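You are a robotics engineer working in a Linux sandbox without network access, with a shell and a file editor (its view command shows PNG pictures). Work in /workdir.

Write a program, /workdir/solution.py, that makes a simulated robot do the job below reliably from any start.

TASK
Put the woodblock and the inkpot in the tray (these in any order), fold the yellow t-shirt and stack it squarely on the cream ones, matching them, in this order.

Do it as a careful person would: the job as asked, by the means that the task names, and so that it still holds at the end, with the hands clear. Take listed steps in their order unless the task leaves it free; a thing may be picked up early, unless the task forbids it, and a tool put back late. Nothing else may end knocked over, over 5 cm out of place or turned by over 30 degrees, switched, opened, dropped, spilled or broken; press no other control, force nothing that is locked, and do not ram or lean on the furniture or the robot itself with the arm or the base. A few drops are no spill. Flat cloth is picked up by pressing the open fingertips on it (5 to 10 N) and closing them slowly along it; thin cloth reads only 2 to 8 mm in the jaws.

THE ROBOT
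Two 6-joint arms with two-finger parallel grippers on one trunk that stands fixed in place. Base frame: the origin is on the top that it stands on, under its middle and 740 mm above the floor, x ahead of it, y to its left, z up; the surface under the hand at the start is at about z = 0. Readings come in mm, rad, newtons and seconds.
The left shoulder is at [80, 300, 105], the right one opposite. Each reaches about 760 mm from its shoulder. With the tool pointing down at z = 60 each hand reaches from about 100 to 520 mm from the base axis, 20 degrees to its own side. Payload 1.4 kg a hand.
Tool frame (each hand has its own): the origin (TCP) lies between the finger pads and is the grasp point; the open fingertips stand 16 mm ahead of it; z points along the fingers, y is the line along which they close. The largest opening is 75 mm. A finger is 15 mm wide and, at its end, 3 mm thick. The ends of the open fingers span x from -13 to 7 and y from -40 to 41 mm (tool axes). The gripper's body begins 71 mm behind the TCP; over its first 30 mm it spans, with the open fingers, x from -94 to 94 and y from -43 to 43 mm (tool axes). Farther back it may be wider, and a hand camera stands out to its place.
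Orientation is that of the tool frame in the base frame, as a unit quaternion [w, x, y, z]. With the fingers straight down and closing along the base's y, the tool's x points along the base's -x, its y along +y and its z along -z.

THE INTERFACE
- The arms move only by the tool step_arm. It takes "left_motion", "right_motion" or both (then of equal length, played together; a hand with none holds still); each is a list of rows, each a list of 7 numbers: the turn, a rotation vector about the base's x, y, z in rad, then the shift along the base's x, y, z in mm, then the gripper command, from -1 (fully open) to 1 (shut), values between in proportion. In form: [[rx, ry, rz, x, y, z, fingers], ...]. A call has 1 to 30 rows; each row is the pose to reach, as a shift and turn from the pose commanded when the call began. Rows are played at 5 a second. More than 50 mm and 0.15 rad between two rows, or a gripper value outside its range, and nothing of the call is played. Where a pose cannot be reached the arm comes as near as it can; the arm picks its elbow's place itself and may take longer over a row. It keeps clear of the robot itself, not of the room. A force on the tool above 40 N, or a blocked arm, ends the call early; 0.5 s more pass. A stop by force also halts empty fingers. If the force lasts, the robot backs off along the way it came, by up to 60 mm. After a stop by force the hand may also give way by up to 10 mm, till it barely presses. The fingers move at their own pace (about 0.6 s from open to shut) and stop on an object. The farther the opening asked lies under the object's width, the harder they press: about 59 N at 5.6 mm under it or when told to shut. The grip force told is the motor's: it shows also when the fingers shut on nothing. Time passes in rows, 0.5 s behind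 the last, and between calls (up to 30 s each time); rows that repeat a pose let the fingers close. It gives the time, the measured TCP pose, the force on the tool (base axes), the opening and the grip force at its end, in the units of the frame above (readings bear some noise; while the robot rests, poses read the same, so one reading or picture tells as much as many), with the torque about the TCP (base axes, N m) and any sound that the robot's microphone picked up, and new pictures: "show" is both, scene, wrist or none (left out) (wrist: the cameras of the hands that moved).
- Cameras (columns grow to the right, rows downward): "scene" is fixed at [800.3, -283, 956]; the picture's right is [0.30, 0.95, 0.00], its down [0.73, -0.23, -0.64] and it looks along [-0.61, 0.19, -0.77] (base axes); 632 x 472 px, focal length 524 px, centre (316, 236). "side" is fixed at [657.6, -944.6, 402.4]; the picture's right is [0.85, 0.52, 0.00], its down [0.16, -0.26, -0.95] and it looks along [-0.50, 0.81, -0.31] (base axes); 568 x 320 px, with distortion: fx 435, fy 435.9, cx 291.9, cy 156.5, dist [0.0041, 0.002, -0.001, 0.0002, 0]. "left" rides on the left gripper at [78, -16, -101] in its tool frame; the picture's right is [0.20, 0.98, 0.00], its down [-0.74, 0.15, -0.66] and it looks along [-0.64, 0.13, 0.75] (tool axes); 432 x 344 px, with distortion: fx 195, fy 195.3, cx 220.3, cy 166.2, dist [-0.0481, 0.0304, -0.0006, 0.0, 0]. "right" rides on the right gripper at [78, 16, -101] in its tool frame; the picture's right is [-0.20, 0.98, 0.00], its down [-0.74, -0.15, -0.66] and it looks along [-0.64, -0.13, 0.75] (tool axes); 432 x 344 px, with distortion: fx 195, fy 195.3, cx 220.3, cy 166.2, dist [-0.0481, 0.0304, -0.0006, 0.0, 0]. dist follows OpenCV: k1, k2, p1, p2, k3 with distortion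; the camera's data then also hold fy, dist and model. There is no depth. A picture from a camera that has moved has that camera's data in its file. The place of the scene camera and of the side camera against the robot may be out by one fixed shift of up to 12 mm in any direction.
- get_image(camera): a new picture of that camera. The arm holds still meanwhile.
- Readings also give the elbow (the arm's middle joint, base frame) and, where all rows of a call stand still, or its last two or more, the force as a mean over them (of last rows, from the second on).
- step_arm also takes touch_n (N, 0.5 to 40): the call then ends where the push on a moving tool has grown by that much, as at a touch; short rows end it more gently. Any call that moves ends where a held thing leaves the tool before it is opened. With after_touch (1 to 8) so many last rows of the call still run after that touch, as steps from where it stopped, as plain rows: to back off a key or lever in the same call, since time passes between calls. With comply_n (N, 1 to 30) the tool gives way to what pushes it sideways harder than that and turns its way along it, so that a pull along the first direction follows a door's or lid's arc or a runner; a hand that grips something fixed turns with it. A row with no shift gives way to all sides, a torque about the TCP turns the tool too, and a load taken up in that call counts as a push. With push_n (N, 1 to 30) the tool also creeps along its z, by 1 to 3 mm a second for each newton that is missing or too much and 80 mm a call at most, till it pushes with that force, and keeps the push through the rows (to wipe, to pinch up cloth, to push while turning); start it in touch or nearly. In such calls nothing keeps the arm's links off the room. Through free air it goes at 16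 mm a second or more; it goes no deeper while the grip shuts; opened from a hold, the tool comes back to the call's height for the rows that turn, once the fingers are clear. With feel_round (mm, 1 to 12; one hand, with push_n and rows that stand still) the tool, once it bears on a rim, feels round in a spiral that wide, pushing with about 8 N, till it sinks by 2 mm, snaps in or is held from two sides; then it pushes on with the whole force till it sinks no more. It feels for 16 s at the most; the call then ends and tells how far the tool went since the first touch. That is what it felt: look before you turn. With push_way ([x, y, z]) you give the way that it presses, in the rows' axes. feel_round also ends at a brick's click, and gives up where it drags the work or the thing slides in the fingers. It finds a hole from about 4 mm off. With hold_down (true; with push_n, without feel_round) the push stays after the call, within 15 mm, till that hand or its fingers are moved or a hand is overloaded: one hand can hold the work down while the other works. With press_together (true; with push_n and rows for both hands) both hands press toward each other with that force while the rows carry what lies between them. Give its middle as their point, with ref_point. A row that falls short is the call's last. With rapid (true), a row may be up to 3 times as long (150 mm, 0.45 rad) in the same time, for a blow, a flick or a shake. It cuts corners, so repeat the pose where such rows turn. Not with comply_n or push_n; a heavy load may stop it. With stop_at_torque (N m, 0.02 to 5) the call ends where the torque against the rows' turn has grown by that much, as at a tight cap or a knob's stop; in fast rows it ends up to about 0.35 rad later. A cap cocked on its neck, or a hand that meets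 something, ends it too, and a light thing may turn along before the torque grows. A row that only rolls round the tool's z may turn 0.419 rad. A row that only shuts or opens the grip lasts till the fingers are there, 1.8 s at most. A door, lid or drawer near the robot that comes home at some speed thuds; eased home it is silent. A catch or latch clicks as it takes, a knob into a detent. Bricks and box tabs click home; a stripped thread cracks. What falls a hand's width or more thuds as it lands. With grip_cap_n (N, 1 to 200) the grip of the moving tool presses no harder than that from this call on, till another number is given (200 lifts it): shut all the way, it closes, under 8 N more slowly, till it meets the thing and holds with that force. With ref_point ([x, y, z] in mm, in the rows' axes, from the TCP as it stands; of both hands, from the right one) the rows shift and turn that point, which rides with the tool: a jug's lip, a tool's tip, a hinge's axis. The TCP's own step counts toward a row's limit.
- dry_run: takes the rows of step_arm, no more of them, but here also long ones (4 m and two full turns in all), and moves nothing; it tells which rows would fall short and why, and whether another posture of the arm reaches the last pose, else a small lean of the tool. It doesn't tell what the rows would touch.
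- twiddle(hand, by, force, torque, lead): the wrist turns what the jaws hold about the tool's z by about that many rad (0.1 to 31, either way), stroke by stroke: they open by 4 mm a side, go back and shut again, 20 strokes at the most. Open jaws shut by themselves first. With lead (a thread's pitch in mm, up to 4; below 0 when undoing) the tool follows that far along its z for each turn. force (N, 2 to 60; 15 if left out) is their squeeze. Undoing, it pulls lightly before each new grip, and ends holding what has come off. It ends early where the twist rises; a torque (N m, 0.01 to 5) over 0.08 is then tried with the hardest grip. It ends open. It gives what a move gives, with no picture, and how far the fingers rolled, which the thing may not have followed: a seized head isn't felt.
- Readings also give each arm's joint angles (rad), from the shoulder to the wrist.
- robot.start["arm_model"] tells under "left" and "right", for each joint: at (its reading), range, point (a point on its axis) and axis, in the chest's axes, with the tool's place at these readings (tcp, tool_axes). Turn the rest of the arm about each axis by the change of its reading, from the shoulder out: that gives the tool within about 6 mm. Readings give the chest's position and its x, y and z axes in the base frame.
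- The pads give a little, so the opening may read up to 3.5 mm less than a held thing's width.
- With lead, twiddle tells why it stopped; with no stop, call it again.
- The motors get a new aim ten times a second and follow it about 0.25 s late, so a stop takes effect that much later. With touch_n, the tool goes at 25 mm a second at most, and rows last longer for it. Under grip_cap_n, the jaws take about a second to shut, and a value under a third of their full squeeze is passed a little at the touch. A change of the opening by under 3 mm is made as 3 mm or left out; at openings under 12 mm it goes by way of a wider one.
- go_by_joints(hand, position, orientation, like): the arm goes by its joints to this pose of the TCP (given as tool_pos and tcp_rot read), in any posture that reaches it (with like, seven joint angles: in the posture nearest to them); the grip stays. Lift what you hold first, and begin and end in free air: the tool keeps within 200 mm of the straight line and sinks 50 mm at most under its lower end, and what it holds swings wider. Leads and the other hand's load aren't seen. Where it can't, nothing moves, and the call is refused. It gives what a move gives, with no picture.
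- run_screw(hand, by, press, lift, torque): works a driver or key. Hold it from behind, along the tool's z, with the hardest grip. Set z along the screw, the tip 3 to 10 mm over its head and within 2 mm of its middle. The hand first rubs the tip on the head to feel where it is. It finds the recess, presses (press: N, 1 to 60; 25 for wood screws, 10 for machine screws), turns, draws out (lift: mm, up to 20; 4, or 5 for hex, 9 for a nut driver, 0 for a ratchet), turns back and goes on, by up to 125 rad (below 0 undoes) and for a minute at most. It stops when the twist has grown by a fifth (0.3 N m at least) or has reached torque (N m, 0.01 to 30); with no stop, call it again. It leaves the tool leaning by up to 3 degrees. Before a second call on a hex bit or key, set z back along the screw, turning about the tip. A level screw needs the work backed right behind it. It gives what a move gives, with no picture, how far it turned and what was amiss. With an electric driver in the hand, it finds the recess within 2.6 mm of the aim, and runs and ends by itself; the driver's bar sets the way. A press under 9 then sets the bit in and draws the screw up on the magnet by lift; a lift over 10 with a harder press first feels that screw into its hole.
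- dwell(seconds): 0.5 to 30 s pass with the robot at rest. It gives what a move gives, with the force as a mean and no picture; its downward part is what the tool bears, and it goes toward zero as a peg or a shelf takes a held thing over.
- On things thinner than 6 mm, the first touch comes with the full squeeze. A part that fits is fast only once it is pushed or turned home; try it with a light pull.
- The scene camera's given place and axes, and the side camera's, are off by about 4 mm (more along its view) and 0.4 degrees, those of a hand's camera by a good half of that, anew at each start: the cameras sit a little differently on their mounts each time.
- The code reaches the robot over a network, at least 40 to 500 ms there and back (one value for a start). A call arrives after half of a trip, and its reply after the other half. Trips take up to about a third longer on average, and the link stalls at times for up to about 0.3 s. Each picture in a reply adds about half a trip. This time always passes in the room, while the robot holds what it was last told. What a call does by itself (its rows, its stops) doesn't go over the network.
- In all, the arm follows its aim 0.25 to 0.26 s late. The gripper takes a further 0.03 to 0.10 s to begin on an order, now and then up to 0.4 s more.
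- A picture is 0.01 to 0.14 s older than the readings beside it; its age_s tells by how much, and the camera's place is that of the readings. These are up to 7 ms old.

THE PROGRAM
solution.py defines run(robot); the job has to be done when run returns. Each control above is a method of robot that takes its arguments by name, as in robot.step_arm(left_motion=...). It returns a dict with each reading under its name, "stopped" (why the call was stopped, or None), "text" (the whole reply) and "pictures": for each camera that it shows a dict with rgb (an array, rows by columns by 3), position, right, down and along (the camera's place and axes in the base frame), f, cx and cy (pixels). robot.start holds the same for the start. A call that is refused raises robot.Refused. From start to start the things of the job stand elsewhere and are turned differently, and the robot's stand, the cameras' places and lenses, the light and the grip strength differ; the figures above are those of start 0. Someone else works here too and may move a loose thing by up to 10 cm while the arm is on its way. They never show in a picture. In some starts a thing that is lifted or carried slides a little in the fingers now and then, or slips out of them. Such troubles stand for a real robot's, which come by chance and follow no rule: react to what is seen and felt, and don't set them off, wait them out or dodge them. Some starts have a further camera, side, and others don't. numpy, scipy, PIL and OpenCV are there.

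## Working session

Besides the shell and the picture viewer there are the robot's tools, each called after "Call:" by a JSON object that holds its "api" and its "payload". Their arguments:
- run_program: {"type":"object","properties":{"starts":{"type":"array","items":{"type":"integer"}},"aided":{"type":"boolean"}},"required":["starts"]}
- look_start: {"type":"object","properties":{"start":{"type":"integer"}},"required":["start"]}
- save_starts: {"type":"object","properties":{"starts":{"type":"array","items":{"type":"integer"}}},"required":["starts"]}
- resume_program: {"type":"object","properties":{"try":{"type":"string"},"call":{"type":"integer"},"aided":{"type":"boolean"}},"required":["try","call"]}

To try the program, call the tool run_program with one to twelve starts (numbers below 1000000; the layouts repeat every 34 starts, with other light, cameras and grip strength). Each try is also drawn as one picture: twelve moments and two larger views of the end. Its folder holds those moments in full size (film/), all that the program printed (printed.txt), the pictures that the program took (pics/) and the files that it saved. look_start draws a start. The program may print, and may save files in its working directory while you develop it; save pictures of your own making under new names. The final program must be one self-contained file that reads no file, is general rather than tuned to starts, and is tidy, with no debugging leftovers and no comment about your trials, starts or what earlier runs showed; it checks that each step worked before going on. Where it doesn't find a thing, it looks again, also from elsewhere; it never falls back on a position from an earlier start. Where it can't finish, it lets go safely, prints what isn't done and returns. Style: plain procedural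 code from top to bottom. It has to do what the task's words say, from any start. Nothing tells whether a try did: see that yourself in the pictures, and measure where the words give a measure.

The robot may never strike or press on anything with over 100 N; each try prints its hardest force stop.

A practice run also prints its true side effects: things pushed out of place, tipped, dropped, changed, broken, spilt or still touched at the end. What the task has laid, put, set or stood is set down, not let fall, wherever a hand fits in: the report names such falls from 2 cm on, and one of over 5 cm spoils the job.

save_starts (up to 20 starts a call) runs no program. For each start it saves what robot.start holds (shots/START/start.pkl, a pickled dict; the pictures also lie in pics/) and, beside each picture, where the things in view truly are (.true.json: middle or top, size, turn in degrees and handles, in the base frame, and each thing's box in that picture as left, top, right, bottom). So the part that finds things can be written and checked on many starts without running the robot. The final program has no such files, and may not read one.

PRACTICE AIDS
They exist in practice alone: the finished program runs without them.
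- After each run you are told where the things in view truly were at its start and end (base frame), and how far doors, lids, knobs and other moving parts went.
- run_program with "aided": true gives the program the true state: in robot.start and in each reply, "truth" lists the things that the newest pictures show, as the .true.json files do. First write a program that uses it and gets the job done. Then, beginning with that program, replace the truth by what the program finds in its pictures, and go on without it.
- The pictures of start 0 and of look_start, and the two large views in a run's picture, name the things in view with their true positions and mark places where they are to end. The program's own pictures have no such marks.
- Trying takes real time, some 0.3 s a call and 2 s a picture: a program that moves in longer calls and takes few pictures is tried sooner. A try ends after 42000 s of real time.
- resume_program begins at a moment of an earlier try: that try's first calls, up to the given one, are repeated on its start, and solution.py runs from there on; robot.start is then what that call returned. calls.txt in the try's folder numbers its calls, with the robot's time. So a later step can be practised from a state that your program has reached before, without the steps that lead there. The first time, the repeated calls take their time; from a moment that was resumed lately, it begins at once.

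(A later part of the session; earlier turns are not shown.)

Call:
{"api": "run_program", "payload": {"starts": [0,2,3,4,6,7,12,14,16,17,22,25], "aided": true}}

```text
start 0: the program ran to its end; ended at 64 s after 23 calls; force stops 0; side effects: none; picture: runs/014_start0/film.png
truly, at the start (base frame, mm): woodblock middle [477.0, 329.0, 10.0], turned -90.0 degrees; tray top [166.0, 48.0, 10.0], turned 88.0 degrees; inkpot middle [363.0, 303.0, 20.0], turned -81.0 degrees; yellow t-shirt middle [266.0, -548.0, 32.0], its own corners (two of the hem, then the upper outer ends) [[344.0, -561.0, 1.0], [272.0, -554.0, 1.0], [239.0, -441.0, 1.0], [303.0, -635.0, 1.0]], the middle of its top edge [189.0, -509.0, 5.0], 20% lying open; folded cream t-shirt middle [359.0, 42.0, 37.0], turned 88.0 degrees; folded cream t-shirt middle [352.0, 43.0, 16.0], turned 87.0 degrees; stock board middle [296.0, 43.0, 3.0], turned 88.0 degrees; tray middle [166.0, 48.0, 17.0], turned 88.0 degrees; purple block middle [350.0, 655.0, 12.0], turned -178.0 degrees
truly, at the end (base frame, mm): woodblock middle [477.0, 329.0, 10.0], turned -90.0 degrees; tray top [166.0, 48.0, 10.0], turned 88.0 degrees; inkpot middle [363.0, 303.0, 20.0], turned -81.0 degrees; yellow t-shirt middle [374.0, 8.0, 40.0], its own corners (two of the hem, then the upper outer ends) [[309.0, -81.0, 2.0], [404.0, 134.0, 33.0], [316.0, 196.0, 12.0], [340.0, -163.0, 2.0]], the middle of its top edge [251.0, 0.0, 49.0], 48% lying open; folded cream t-shirt middle [359.0, 42.0, 37.0], turned 88.0 degrees; folded cream t-shirt middle [352.0, 43.0, 16.0], turned 87.0 degrees; stock board middle [296.0, 43.0, 3.0], turned 88.0 degrees; tray middle [166.0, 48.0, 17.0], turned 88.0 degrees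; purple block middle [350.0, 655.0, 12.0], turned -178.0 degrees; address label middle [215.0, 715.0, 75.0], turned 90.0 degrees; label feeder middle [189.0, 715.0, 38.0], turned 90.0 degrees

start 2: the program ran to its end; ended at 56 s after 23 calls; force stops 0; side effects: none; picture: runs/014_start2/film.png
truly, at the start (base frame, mm): woodblock middle [435.0, 218.0, 10.0], turned -82.0 degrees; tray top [208.0, 39.0, 10.0], turned 90.0 degrees; inkpot middle [345.0, 228.0, 20.0], turned -68.0 degrees; yellow t-shirt middle [174.0, -576.0, 32.0], its own corners (two of the hem, then the upper outer ends) [[251.0, -596.0, 1.0], [180.0, -582.0, 1.0], [158.0, -467.0, 1.0], [203.0, -666.0, 1.0]], the middle of its top edge [102.0, -529.0, 5.0], 20% lying open; folded cream t-shirt middle [401.0, 40.0, 37.0], turned 90.0 degrees; folded cream t-shirt middle [394.0, 39.0, 16.0], turned 89.0 degrees; purple block middle [350.0, 555.0, 12.0], turned -178.0 degrees; stock board middle [338.0, 38.0, 3.0], turned 90.0 degrees; tray middle [208.0, 39.0, 17.0], turned 90.0 degrees; address label middle [215.0, 615.0, 75.0], turned 90.0 degrees; label feeder middle [189.0, 615.0, 38.0], turned 90.0 degrees
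truly, at the end (base frame, mm): woodblock middle [435.0, 218.0, 10.0], turned -82.0 degrees; tray top [208.0, 39.0, 10.0], turned 90.0 degrees; inkpot middle [345.0, 228.0, 20.0], turned -68.0 degrees; yellow t-shirt middle [406.0, -2.0, 39.0], its own corners (two of the hem, then the upper outer ends) [[338.0, -129.0, 2.0], [349.0, 102.0, 49.0], [385.0, 168.0, 10.0], [385.0, -183.0, 7.0]], the middle of its top edge [294.0, -2.0, 49.0], 47% lying open; folded cream t-shirt middle [401.0, 40.0, 37.0], turned 90.0 degrees; folded cream t-shirt middle [394.0, 39.0, 16.0], turned 89.0 degrees; stock board middle [338.0, 38.0, 3.0], turned 90.0 degrees; tray middle [208.0, 39.0, 17.0], turned 90.0 degrees; purple block middle [350.0, 555.0, 12.0], turned -178.0 degrees; address label middle [215.0, 615.0, 75.0], turned 90.0 degrees; label feeder middle [189.0, 615.0, 38.0], turned 90.0 degrees

start 3: the program ran to its end; ended at 63 s after 26 calls; force stops 0; side effects: none; picture: runs/014_start3/film.png
truly, at the start (base frame, mm): woodblock middle [469.0, 236.0, 10.0], turned -113.0 degrees; tray top [239.0, 18.0, 10.0], turned 80.0 degrees; inkpot middle [377.0, 233.0, 20.0], turned -76.0 degrees; yellow t-shirt middle [362.0, -516.0, 32.0], its own corners (two of the hem, then the upper outer ends) [[441.0, -526.0, 1.0], [368.0, -521.0, 1.0], [332.0, -409.0, 1.0], [402.0, -601.0, 1.0]], the middle of its top edge [284.0, -478.0, 5.0], 21% lying open; folded cream t-shirt middle [430.0, -12.0, 37.0], turned 81.0 degrees; folded cream t-shirt middle [423.0, -6.0, 16.0], turned 80.0 degrees; stock board middle [367.0, -4.0, 3.0], turned 80.0 degrees; purple block middle [400.0, 605.0, 12.0], turned -178.0 degrees; tray middle [239.0, 18.0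, 17.0], turned 80.0 degrees; address label middle [265.0, 665.0, 75.0], turned 90.0 degrees; label feeder middle [239.0, 665.0, 38.0], turned 90.0 degrees
truly, at the end (base frame, mm): woodblock middle [469.0, 236.0, 10.0], turned -113.0 degrees; tray top [239.0, 18.0, 10.0], turned 80.0 degrees; inkpot middle [377.0, 233.0, 20.0], turned -76.0 degrees; yellow t-shirt middle [440.0, -49.0, 41.0], its own corners (two of the hem, then the upper outer ends) [[361.0, -130.0, 2.0], [497.0, 70.0, 21.0], [416.0, 140.0, 14.0], [343.0, -248.0, 2.0]], the middle of its top edge [349.0, -55.0, 49.0], 47% lying open; folded cream t-shirt middle [430.0, -12.0, 37.0], turned 81.0 degrees; folded cream t-shirt middle [423.0, -6.0, 16.0], turned 80.0 degrees; stock board middle [367.0, -4.0, 3.0], turned 80.0 degrees; tray middle [239.0, 18.0, 17.0], turned 80.0 degrees; purple block middle [400.0, 605.0, 12.0], turned -178.0 degrees; address label middle [265.0, 665.0, 75.0], turned 90.0 degrees; label feeder middle [239.0, 665.0, 38.0], turned 90.0 degrees

start 4: the program ran to its end; ended at 55 s after 23 calls; force stops 0; side effects: none; picture: runs/014_start4/film.png
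truly, at the start (base frame, mm): woodblock middle [417.0, 227.0, 10.0], turned -98.0 degrees; tray top [219.0, 41.0, 10.0], turned 87.0 degrees; inkpot middle [352.0, 205.0, 20.0], turned -94.0 degrees; yellow t-shirt middle [300.0, -626.0, 32.0], its own corners (two of the hem, then the upper outer ends) [[379.0, -619.0, 1.0], [307.0, -630.0, 1.0], [248.0, -529.0, 1.0], [357.0, -702.0, 1.0]], the middle of its top edge [216.0, -607.0, 5.0], 21% lying open; folded cream t-shirt middle [412.0, 34.0, 37.0], turned 88.0 degrees; purple block middle [350.0, 555.0, 12.0], turned -178.0 degrees; folded cream t-shirt middle [405.0, 35.0, 16.0], turned 87.0 degrees; stock board middle [349.0, 35.0, 3.0], turned 87.0 degrees; tray middle [219.0, 41.0, 17.0], turned 87.0 degrees; address label middle [215.0, 615.0, 75.0], turned 90.0 degrees; label feeder middle [189.0, 615.0, 38.0], turned 90.0 degrees
truly, at the end (base frame, mm): woodblock middle [417.0, 227.0, 10.0], turned -98.0 degrees; tray top [219.0, 41.0, 10.0], turned 87.0 degrees; inkpot middle [352.0, 205.0, 20.0], turned -94.0 degrees; yellow t-shirt middle [436.0, 6.0, 42.0], its own corners (two of the hem, then the upper outer ends) [[368.0, -59.0, 33.0], [546.0, 124.0, 1.0], [340.0, 159.0, 3.0], [401.0, -153.0, 4.0]], the middle of its top edge [323.0, -13.0, 49.0], 46% lying open; folded cream t-shirt middle [412.0, 34.0, 37.0], turned 88.0 degrees; stock board middle [349.0, 35.0, 3.0], turned 87.0 degrees; folded cream t-shirt middle [405.0, 35.0, 16.0], turned 87.0 degrees; tray middle [219.0, 41.0, 17.0], turned 87.0 degrees; purple block middle [350.0, 555.0, 12.0], turned -178.0 degrees; address label middle [215.0, 615.0, 75.0], turned 90.0 degrees; label feeder middle [189.0, 615.0, 38.0], turned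 90.0 degrees

start 6: the program ran to its end; ended at 60 s after 23 calls; force stops 0; side effects: shirt is still touched; picture: runs/014_start6/film.png
truly, at the start (base frame, mm): woodblock middle [462.0, 216.0, 10.0], turned -93.0 degrees; tray top [172.0, 13.0, 10.0], turned 78.0 degrees; inkpot middle [306.0, 204.0, 20.0], turned -97.0 degrees; yellow t-shirt middle [183.0, -599.0, 32.0], its own corners (two of the hem, then the upper outer ends) [[258.0, -624.0, 1.0], [187.0, -605.0, 1.0], [175.0, -488.0, 1.0], [204.0, -691.0, 1.0]], the middle of its top edge [114.0, -546.0, 5.0], 21% lying open; purple block middle [350.0, 555.0, 12.0], turned -178.0 degrees; folded cream t-shirt middle [362.0, -27.0, 37.0], turned 78.0 degrees; folded cream t-shirt middle [355.0, -22.0, 16.0], turned 77.0 degrees; stock board middle [299.0, -15.0, 3.0], turned 78.0 degrees; address label middle [215.0, 615.0, 75.0], turned 90.0 degrees; tray middle [172.0, 13.0, 17.0], turned 78.0 degrees; label feeder middle [189.0, 615.0, 38.0], turned 90.0 degrees
truly, at the end (base frame, mm): woodblock middle [462.0, 216.0, 10.0], turned -93.0 degrees; tray top [172.0, 13.0, 10.0], turned 78.0 degrees; inkpot middle [306.0, 204.0, 20.0], turned -97.0 degrees; yellow t-shirt middle [348.0, -70.0, 45.0], its own corners (two of the hem, then the upper outer ends) [[319.0, -152.0, 2.0], [307.0, 67.0, 49.0], [356.0, 81.0, 12.0], [309.0, -205.0, 10.0]], the middle of its top edge [270.0, -44.0, 56.0], 42% lying open; folded cream t-shirt middle [362.0, -27.0, 37.0], turned 78.0 degrees; stock board middle [299.0, -15.0, 3.0], turned 78.0 degrees; folded cream t-shirt middle [355.0, -22.0, 16.0], turned 77.0 degrees; tray middle [172.0, 13.0, 17.0], turned 78.0 degrees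; purple block middle [350.0, 555.0, 12.0], turned -178.0 degrees; address label middle [215.0, 615.0, 75.0], turned 90.0 degrees; label feeder middle [189.0, 615.0, 38.0], turned 90.0 degrees

start 7: the program ran to its end; ended at 60 s after 23 calls; force stops 0; side effects: none; picture: runs/014_start7/film.png
truly, at the start (base frame, mm): woodblock middle [472.0, 314.0, 10.0], turned -93.0 degrees; tray top [201.0, 31.0, 10.0], turned 88.0 degrees; inkpot middle [328.0, 274.0, 20.0], turned -104.0 degrees; yellow t-shirt middle [213.0, -518.0, 32.0], its own corners (two of the hem, then the upper outer ends) [[291.0, -501.0, 1.0], [221.0, -520.0, 1.0], [150.0, -427.0, 1.0], [279.0, -585.0, 1.0]], the middle of its top edge [127.0, -508.0, 5.0], 20% lying open; folded cream t-shirt middle [394.0, 28.0, 37.0], turned 89.0 degrees; folded cream t-shirt middle [387.0, 28.0, 16.0], turned 88.0 degrees; stock board middle [331.0, 28.0, 3.0], turned 88.0 degrees; tray middle [201.0, 31.0, 17.0], turned 88.0 degrees; purple block middle [350.0, 655.0, 12.0], turned -178.0 degrees
truly, at the end (base frame, mm): woodblock middle [472.0, 314.0, 10.0], turned -93.0 degrees; tray top [201.0, 31.0, 10.0], turned 88.0 degrees; inkpot middle [328.0, 274.0, 20.0], turned -104.0 degrees; yellow t-shirt middle [405.0, -49.0, 39.0], its own corners (two of the hem, then the upper outer ends) [[444.0, -129.0, 2.0], [343.0, 83.0, 49.0], [351.0, 147.0, 21.0], [429.0, -177.0, 10.0]], the middle of its top edge [306.0, -40.0, 49.0], 45% lying open; folded cream t-shirt middle [394.0, 28.0, 37.0], turned 89.0 degrees; folded cream t-shirt middle [387.0, 28.0, 16.0], turned 88.0 degrees; stock board middle [331.0, 28.0, 3.0], turned 88.0 degrees; tray middle [201.0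, 31.0, 17.0], turned 88.0 degrees; purple block middle [350.0, 655.0, 12.0], turned -178.0 degrees; address label middle [215.0, 715.0, 75.0], turned 90.0 degrees; label feeder middle [189.0, 715.0, 38.0], turned 90.0 degrees

start 12: the program ran to its end; ended at 61 s after 23 calls; force stops 0; side effects: none; picture: runs/014_start12/film.png
truly, at the start (base frame, mm): woodblock middle [459.0, 205.0, 10.0], turned -82.0 degrees; tray top [172.0, 21.0, 10.0], turned 91.0 degrees; inkpot middle [360.0, 197.0, 20.0], turned -74.0 degrees; yellow t-shirt middle [213.0, -536.0, 32.0], its own corners (two of the hem, then the upper outer ends) [[292.0, -542.0, 1.0], [219.0, -540.0, 1.0], [177.0, -431.0, 1.0], [257.0, -619.0, 1.0]], the middle of its top edge [133.0, -502.0, 5.0], 21% lying open; folded cream t-shirt middle [366.0, 27.0, 37.0], turned 92.0 degrees; purple block middle [350.0, 555.0, 12.0], turned -178.0 degrees; folded cream t-shirt middle [357.0, 25.0, 16.0], turned 91.0 degrees; stock board middle [302.0, 24.0, 3.0], turned 91.0 degrees; address label middle [215.0, 615.0, 75.0], turned 90.0 degrees; tray middle [172.0, 21.0, 17.0], turned 91.0 degrees; label feeder middle [189.0, 615.0, 38.0], turned 90.0 degrees
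truly, at the end (base frame, mm): woodblock middle [459.0, 205.0, 10.0], turned -82.0 degrees; tray top [172.0, 21.0, 10.0], turned 91.0 degrees; inkpot middle [360.0, 197.0, 20.0], turned -74.0 degrees; yellow t-shirt middle [380.0, -10.0, 45.0], its own corners (two of the hem, then the upper outer ends) [[293.0, -90.0, 2.0], [415.0, 118.0, 21.0], [326.0, 141.0, 21.0], [325.0, -226.0, 2.0]], the middle of its top edge [354.0, -49.0, 55.0], 41% lying open; folded cream t-shirt middle [366.0, 27.0, 37.0], turned 92.0 degrees; stock board middle [302.0, 24.0, 3.0], turned 91.0 degrees; folded cream t-shirt middle [357.0, 25.0, 16.0], turned 91.0 degrees; tray middle [172.0, 21.0, 17.0], turned 91.0 degrees; purple block middle [350.0, 555.0, 12.0], turned -178.0 degrees; address label middle [215.0, 615.0, 75.0], turned 90.0 degrees; label feeder middle [189.0, 615.0, 38.0], turned 90.0 degrees; wooden tool case middle [116.0, -10.0, -292.0], turned 90.0 degrees

start 14: the program ran to its end; ended at 65 s after 23 calls; force stops 0; side effects: none; picture: runs/014_start14/film.png
truly, at the start (base frame, mm): woodblock middle [413.0, 316.0, 10.0], turned -69.0 degrees; tray top [179.0, 75.0, 10.0], turned 77.0 degrees; inkpot middle [343.0, 276.0, 20.0], turned -111.0 degrees; yellow t-shirt middle [213.0, -529.0, 32.0], its own corners (two of the hem, then the upper outer ends) [[292.0, -524.0, 1.0], [220.0, -533.0, 1.0], [162.0, -431.0, 1.0], [269.0, -606.0, 1.0]], the middle of its top edge [129.0, -508.0, 5.0], 21% lying open; folded cream t-shirt middle [368.0, 34.0, 37.0], turned 78.0 degrees; folded cream t-shirt middle [362.0, 38.0, 16.0], turned 76.0 degrees; stock board middle [306.0, 46.0, 3.0], turned 77.0 degrees; tray middle [179.0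, 75.0, 17.0], turned 77.0 degrees; purple block middle [350.0, 655.0, 12.0], turned -178.0 degrees
truly, at the end (base frame, mm): woodblock middle [413.0, 316.0, 10.0], turned -69.0 degrees; tray top [179.0, 75.0, 10.0], turned 77.0 degrees; inkpot middle [343.0, 276.0, 20.0], turned -111.0 degrees; yellow t-shirt middle [366.0, -20.0, 37.0], its own corners (two of the hem, then the upper outer ends) [[350.0, -115.0, 2.0], [307.0, 124.0, 49.0], [386.0, 173.0, 6.0], [312.0, -140.0, 8.0]], the middle of its top edge [263.0, 2.0, 49.0], 48% lying open; folded cream t-shirt middle [368.0, 34.0, 37.0], turned 78.0 degrees; stock board middle [306.0, 46.0, 3.0], turned 77.0 degrees; folded cream t-shirt middle [362.0, 38.0, 16.0], turned 76.0 degrees; tray middle [179.0, 75.0, 17.0], turned 77.0 degrees; purple block middle [350.0, 655.0, 12.0], turned -178.0 degrees; address label middle [215.0, 715.0, 75.0], turned 90.0 degrees; label feeder middle [189.0, 715.0, 38.0], turned 90.0 degrees

start 16: the program ran to its end; ended at 62 s after 23 calls; force stops 0; side effects: none; picture: runs/014_start16/film.png
truly, at the start (base frame, mm): woodblock middle [475.0, 235.0, 10.0], turned -87.0 degrees; tray top [177.0, -2.0, 10.0], turned 84.0 degrees; inkpot middle [342.0, 230.0, 20.0], turned -72.0 degrees; yellow t-shirt middle [239.0, -659.0, 32.0], its own corners (two of the hem, then the upper outer ends) [[318.0, -655.0, 1.0], [246.0, -663.0, 1.0], [190.0, -560.0, 1.0], [293.0, -737.0, 1.0]], the middle of its top edge [155.0, -636.0, 5.0], 21% lying open; purple block middle [350.0, 555.0, 12.0], turned -178.0 degrees; folded cream t-shirt middle [370.0, -19.0, 37.0], turned 85.0 degrees; folded cream t-shirt middle [363.0, -16.0, 16.0],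 turned 84.0 degrees; stock board middle [307.0, -15.0, 3.0], turned 84.0 degrees; address label middle [215.0, 615.0, 75.0], turned 90.0 degrees; tray middle [177.0, -2.0, 17.0], turned 84.0 degrees; label feeder middle [189.0, 615.0, 38.0], turned 90.0 degrees
truly, at the end (base frame, mm): woodblock middle [475.0, 235.0, 10.0], turned -87.0 degrees; tray top [178.0, -2.0, 10.0], turned 84.0 degrees; inkpot middle [342.0, 230.0, 20.0], turned -72.0 degrees; yellow t-shirt middle [356.0, -69.0, 38.0], its own corners (two of the hem, then the upper outer ends) [[315.0, -195.0, 2.0], [289.0, 59.0, 52.0], [355.0, 102.0, 6.0], [342.0, -228.0, 7.0]], the middle of its top edge [254.0, -62.0, 52.0], 45% lying open; folded cream t-shirt middle [370.0, -19.0, 37.0], turned 85.0 degrees; stock board middle [307.0, -15.0, 3.0], turned 84.0 degrees; folded cream t-shirt middle [363.0, -15.0, 16.0], turned 84.0 degrees; tray middle [178.0, -2.0, 17.0], turned 84.0 degrees; purple block middle [350.0, 555.0, 12.0], turned -178.0 degrees; address label middle [215.0, 615.0, 75.0], turned 90.0 degrees; label feeder middle [189.0, 615.0, 38.0], turned 90.0 degrees; wooden tool case middle [116.0, -10.0, -292.0], turned 90.0 degrees

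start 17: the program ran to its end; ended at 54 s after 23 calls; force stops 0; side effects: none; picture: runs/014_start17/film.png
truly, at the start (base frame, mm): woodblock middle [423.0, 232.0, 10.0], turned -113.0 degrees; tray top [160.0, -8.0, 10.0], turned 91.0 degrees; inkpot middle [297.0, 261.0, 20.0], turned -77.0 degrees; yellow t-shirt middle [195.0, -592.0, 32.0], its own corners (two of the hem, then the upper outer ends) [[272.0, -612.0, 1.0], [200.0, -598.0, 1.0], [179.0, -483.0, 1.0], [223.0, -682.0, 1.0]], the middle of its top edge [123.0, -544.0, 5.0], 21% lying open; folded cream t-shirt middle [353.0, -2.0, 37.0], turned 92.0 degrees; folded cream t-shirt middle [344.0, -4.0, 16.0], turned 90.0 degrees; stock board middle [290.0, -5.0, 3.0], turned 91.0 degrees; purple block middle [300.0, 605.0, 12.0], turned -178.0 degrees; tray middle [160.0, -8.0, 17.0], turned 91.0 degrees; address label middle [165.0, 665.0, 75.0], turned 90.0 degrees
truly, at the end (base frame, mm): woodblock middle [423.0, 232.0, 10.0], turned -113.0 degrees; tray top [160.0, -7.0, 10.0], turned 91.0 degrees; inkpot middle [297.0, 261.0, 20.0], turned -77.0 degrees; yellow t-shirt middle [361.0, -37.0, 39.0], its own corners (two of the hem, then the upper outer ends) [[322.0, -171.0, 1.0], [265.0, 90.0, 49.0], [320.0, 140.0, 4.0], [366.0, -225.0, 1.0]], the middle of its top edge [258.0, -42.0, 52.0], 47% lying open; folded cream t-shirt middle [354.0, 2.0, 37.0], turned 90.0 degrees; stock board middle [290.0, -4.0, 3.0], turned 91.0 degrees; folded cream t-shirt middle [345.0, -3.0, 16.0], turned 90.0 degrees; tray middle [160.0, -7.0, 17.0], turned 91.0 degrees; purple block middle [300.0, 605.0, 12.0], turned -178.0 degrees; address label middle [165.0, 665.0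, 75.0], turned 90.0 degrees; label feeder middle [139.0, 665.0, 38.0], turned 90.0 degrees

start 22: the program ran to its end; ended at 60 s after 26 calls; force stops 0; side effects: none; picture: runs/014_start22/film.png
truly, at the start (base frame, mm): woodblock middle [478.0, 219.0, 10.0], turned -89.0 degrees; tray top [202.0, 34.0, 10.0], turned 75.0 degrees; inkpot middle [326.0, 237.0, 20.0], turned -102.0 degrees; yellow t-shirt middle [189.0, -551.0, 32.0], its own corners (two of the hem, then the upper outer ends) [[267.0, -567.0, 1.0], [194.0, -557.0, 1.0], [166.0, -443.0, 1.0], [223.0, -639.0, 1.0]], the middle of its top edge [113.0, -509.0, 5.0], 21% lying open; purple block middle [350.0, 555.0, 12.0], turned -178.0 degrees; folded cream t-shirt middle [389.0, -15.0, 37.0], turned 75.0 degrees; folded cream t-shirt middle [383.0, -12.0, 16.0], turned 74.0 degrees; stock board middle [327.0, 0.0, 3.0], turned 75.0 degrees; tray middle [202.0, 34.0, 17.0], turned 75.0 degrees; address label middle [215.0, 615.0, 75.0], turned 90.0 degrees; label feeder middle [189.0, 615.0, 38.0], turned 90.0 degrees
truly, at the end (base frame, mm): woodblock middle [478.0, 219.0, 10.0], turned -89.0 degrees; tray top [202.0, 36.0, 10.0], turned 74.0 degrees; inkpot middle [326.0, 237.0, 20.0], turned -102.0 degrees; yellow t-shirt middle [372.0, -62.0, 38.0], its own corners (two of the hem, then the upper outer ends) [[321.0, -179.0, 1.0], [336.0, 79.0, 49.0], [416.0, 108.0, 10.0], [322.0, -206.0, 14.0]], the middle of its top edge [266.0, -27.0, 50.0], 46% lying open; folded cream t-shirt middle [389.0, -14.0, 37.0], turned 75.0 degrees; stock board middle [327.0, 1.0, 3.0], turned 74.0 degrees; folded cream t-shirt middle [383.0, -11.0, 16.0], turned 74.0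 degrees; tray middle [202.0, 36.0, 17.0], turned 74.0 degrees; purple block middle [350.0, 555.0, 12.0], turned -178.0 degrees; address label middle [215.0, 615.0, 75.0], turned 90.0 degrees; label feeder middle [189.0, 615.0, 38.0], turned 90.0 degrees

start 25: the program ran to its end; ended at 61 s after 23 calls; force stops 0; side effects: none; picture: runs/014_start25/film.png
truly, at the start (base frame, mm): woodblock middle [405.0, 220.0, 10.0], turned -78.0 degrees; tray top [205.0, -13.0, 10.0], turned 95.0 degrees; inkpot middle [309.0, 199.0, 20.0], turned -72.0 degrees; yellow t-shirt middle [300.0, -613.0, 32.0], its own corners (two of the hem, then the upper outer ends) [[379.0, -615.0, 1.0], [307.0, -617.0, 1.0], [259.0, -510.0, 1.0], [348.0, -694.0, 1.0]], the middle of its top edge [219.0, -583.0, 5.0], 20% lying open; purple block middle [350.0, 555.0, 12.0], turned -178.0 degrees; folded cream t-shirt middle [398.0, 7.0, 37.0], turned 96.0 degrees; folded cream t-shirt middle [389.0, 1.0, 16.0], turned 94.0 degrees; stock board middle [335.0, -1.0, 3.0], turned 95.0 degrees; tray middle [205.0, -13.0, 17.0], turned 95.0 degrees; address label middle [215.0, 615.0, 75.0], turned 90.0 degrees; label feeder middle [189.0, 615.0, 38.0], turned 90.0 degrees
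truly, at the end (base frame, mm): woodblock middle [405.0, 220.0, 10.0], turned -78.0 degrees; tray top [205.0, -13.0, 10.0], turned 95.0 degrees; inkpot middle [309.0, 199.0, 20.0], turned -72.0 degrees; yellow t-shirt middle [402.0, -41.0, 40.0], its own corners (two of the hem, then the upper outer ends) [[399.0, -148.0, 2.0], [312.0, 76.0, 49.0], [377.0, 111.0, 41.0], [438.0, -205.0, 3.0]], the middle of its top edge [289.0, -57.0, 48.0], 45% lying open; folded cream t-shirt middle [398.0, 7.0, 37.0], turned 96.0 degrees; stock board middle [335.0, -1.0, 3.0], turned 95.0 degrees; folded cream t-shirt middle [389.0, 1.0, 16.0], turned 94.0 degrees; tray middle [205.0, -13.0, 17.0], turned 95.0 degrees; purple block middle [350.0, 555.0, 12.0], turned -178.0 degrees; address label middle [215.0, 615.0, 75.0], turned 90.0 degrees; label feeder middle [189.0, 615.0, 38.0], turned 90.0 degrees
```

```bash
cd /workdir; ls; ls dev; wc -l src/*
```

```text
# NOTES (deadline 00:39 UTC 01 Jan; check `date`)
## Simulator cost
- run_program: 12 starts run in PARALLEL, ~50 real s per sim s (30 alone); cloth at rest ~6. push_n pinches are very slow (4-13 sim s). Reply is ~1000 tokens/start + prints -> print little, log to log.pkl.
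- A row out of reach ends the call with stopped=None (text has 'out of reach'); own IK in dev/kin.py matches readings.
- "arm would meet the robot's body" when right TCP is within ~150 mm of its base (60,-300).
## Layouts (34, shots/N has start.pkl + truth; truths.txt)
- heap has the same shape in all layouts (shift + yaw 142..177 of centre->neck). Heap frame u->neck: sleeve C corner (78,-98), other C corner (118,-27), sleeve D corner (-94,79); truth own C (72,-84), D (-72,61).
- table front edge x=480..580, right edge y=-770..-420; board right edge y=-162..+255 (mostly ~-110), pile y=-27..376, collar of the pile toward the robot. Arm plate x<100,y -400..-200.
- left arm pinch reach r<=640 from (60,300) (tilt<=35-40, camera low), tool-down reach 468.
## Shirt: two-layer tube, body ~325 wide x ~440, sleeves droop, span ~500, fern on front. Target 189x229.
- run 004: right drags C to the left arm, left pinches C, right pinches D, lift+stretch (span 450-490), drag toward robot -> nearly flat, FRONT UP, collar (100 mm) flopped under, sleeve C often twisted. Hanging, front faces +x.
## Files: dev/kin.py (ik/fk), dev/lib1.py (motion lib), dev/util.py (proj, topview, log, pics), dev/mont.py, dev/fake.py
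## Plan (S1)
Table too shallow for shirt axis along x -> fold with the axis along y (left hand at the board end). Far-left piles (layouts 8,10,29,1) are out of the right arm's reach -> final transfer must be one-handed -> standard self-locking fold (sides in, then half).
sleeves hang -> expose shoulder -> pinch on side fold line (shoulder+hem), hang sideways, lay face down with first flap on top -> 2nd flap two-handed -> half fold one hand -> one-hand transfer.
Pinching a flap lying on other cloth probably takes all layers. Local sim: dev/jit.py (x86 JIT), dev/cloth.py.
## Context 2: use 23:42 UTC 31 Dec as the hard deadline.
P8 (primary): A drag C, B sleeve hang+lay, mid-pinch half fold (2 hands, lay away from robot, chest up), pinch on side fold line (collar end + fold end), Z-lay on the pile.
dev
pics
runs
shots
solution.py
src
start0
truths.txt
b.sh
b_eyes006.py
bench.txt
bs.py
build.sh
cloth.py
ctx.py
fake.py
fin.py
gaps.py
jit.py
kin.py
lab.py
lib0.py
lib1.py
mont.py
moved.py
notes.py
p1.py
p13.py
p14.py
p2.py
p_probe006.py
pair.sh
piles.py
probe006.py
r.sh
replay.py
sheet.py
sim.py
spy.py
src008
src010
src011
src012
strip.py
t1.py
t10.py
t11.py
t12.py
t13.py
t14.py
t15.py
t16.py
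t17.py
t18.py
t19.py
t2.py
t20.py
t21.py
t22.py
t23.py
t3.py
t4.py
t5.py
t6.py
t7.py
t8.py
t9.py
two.sh
util.py
var.py
var_sight.py
wall.py
wr.py
  273 src/a_arms.py
  249 src/b_eyes.py
  129 src/c_hands.py
  103 src/d_things.py
  265 src/e_shirt.py
   64 src/f_run.py
 1083 total
```

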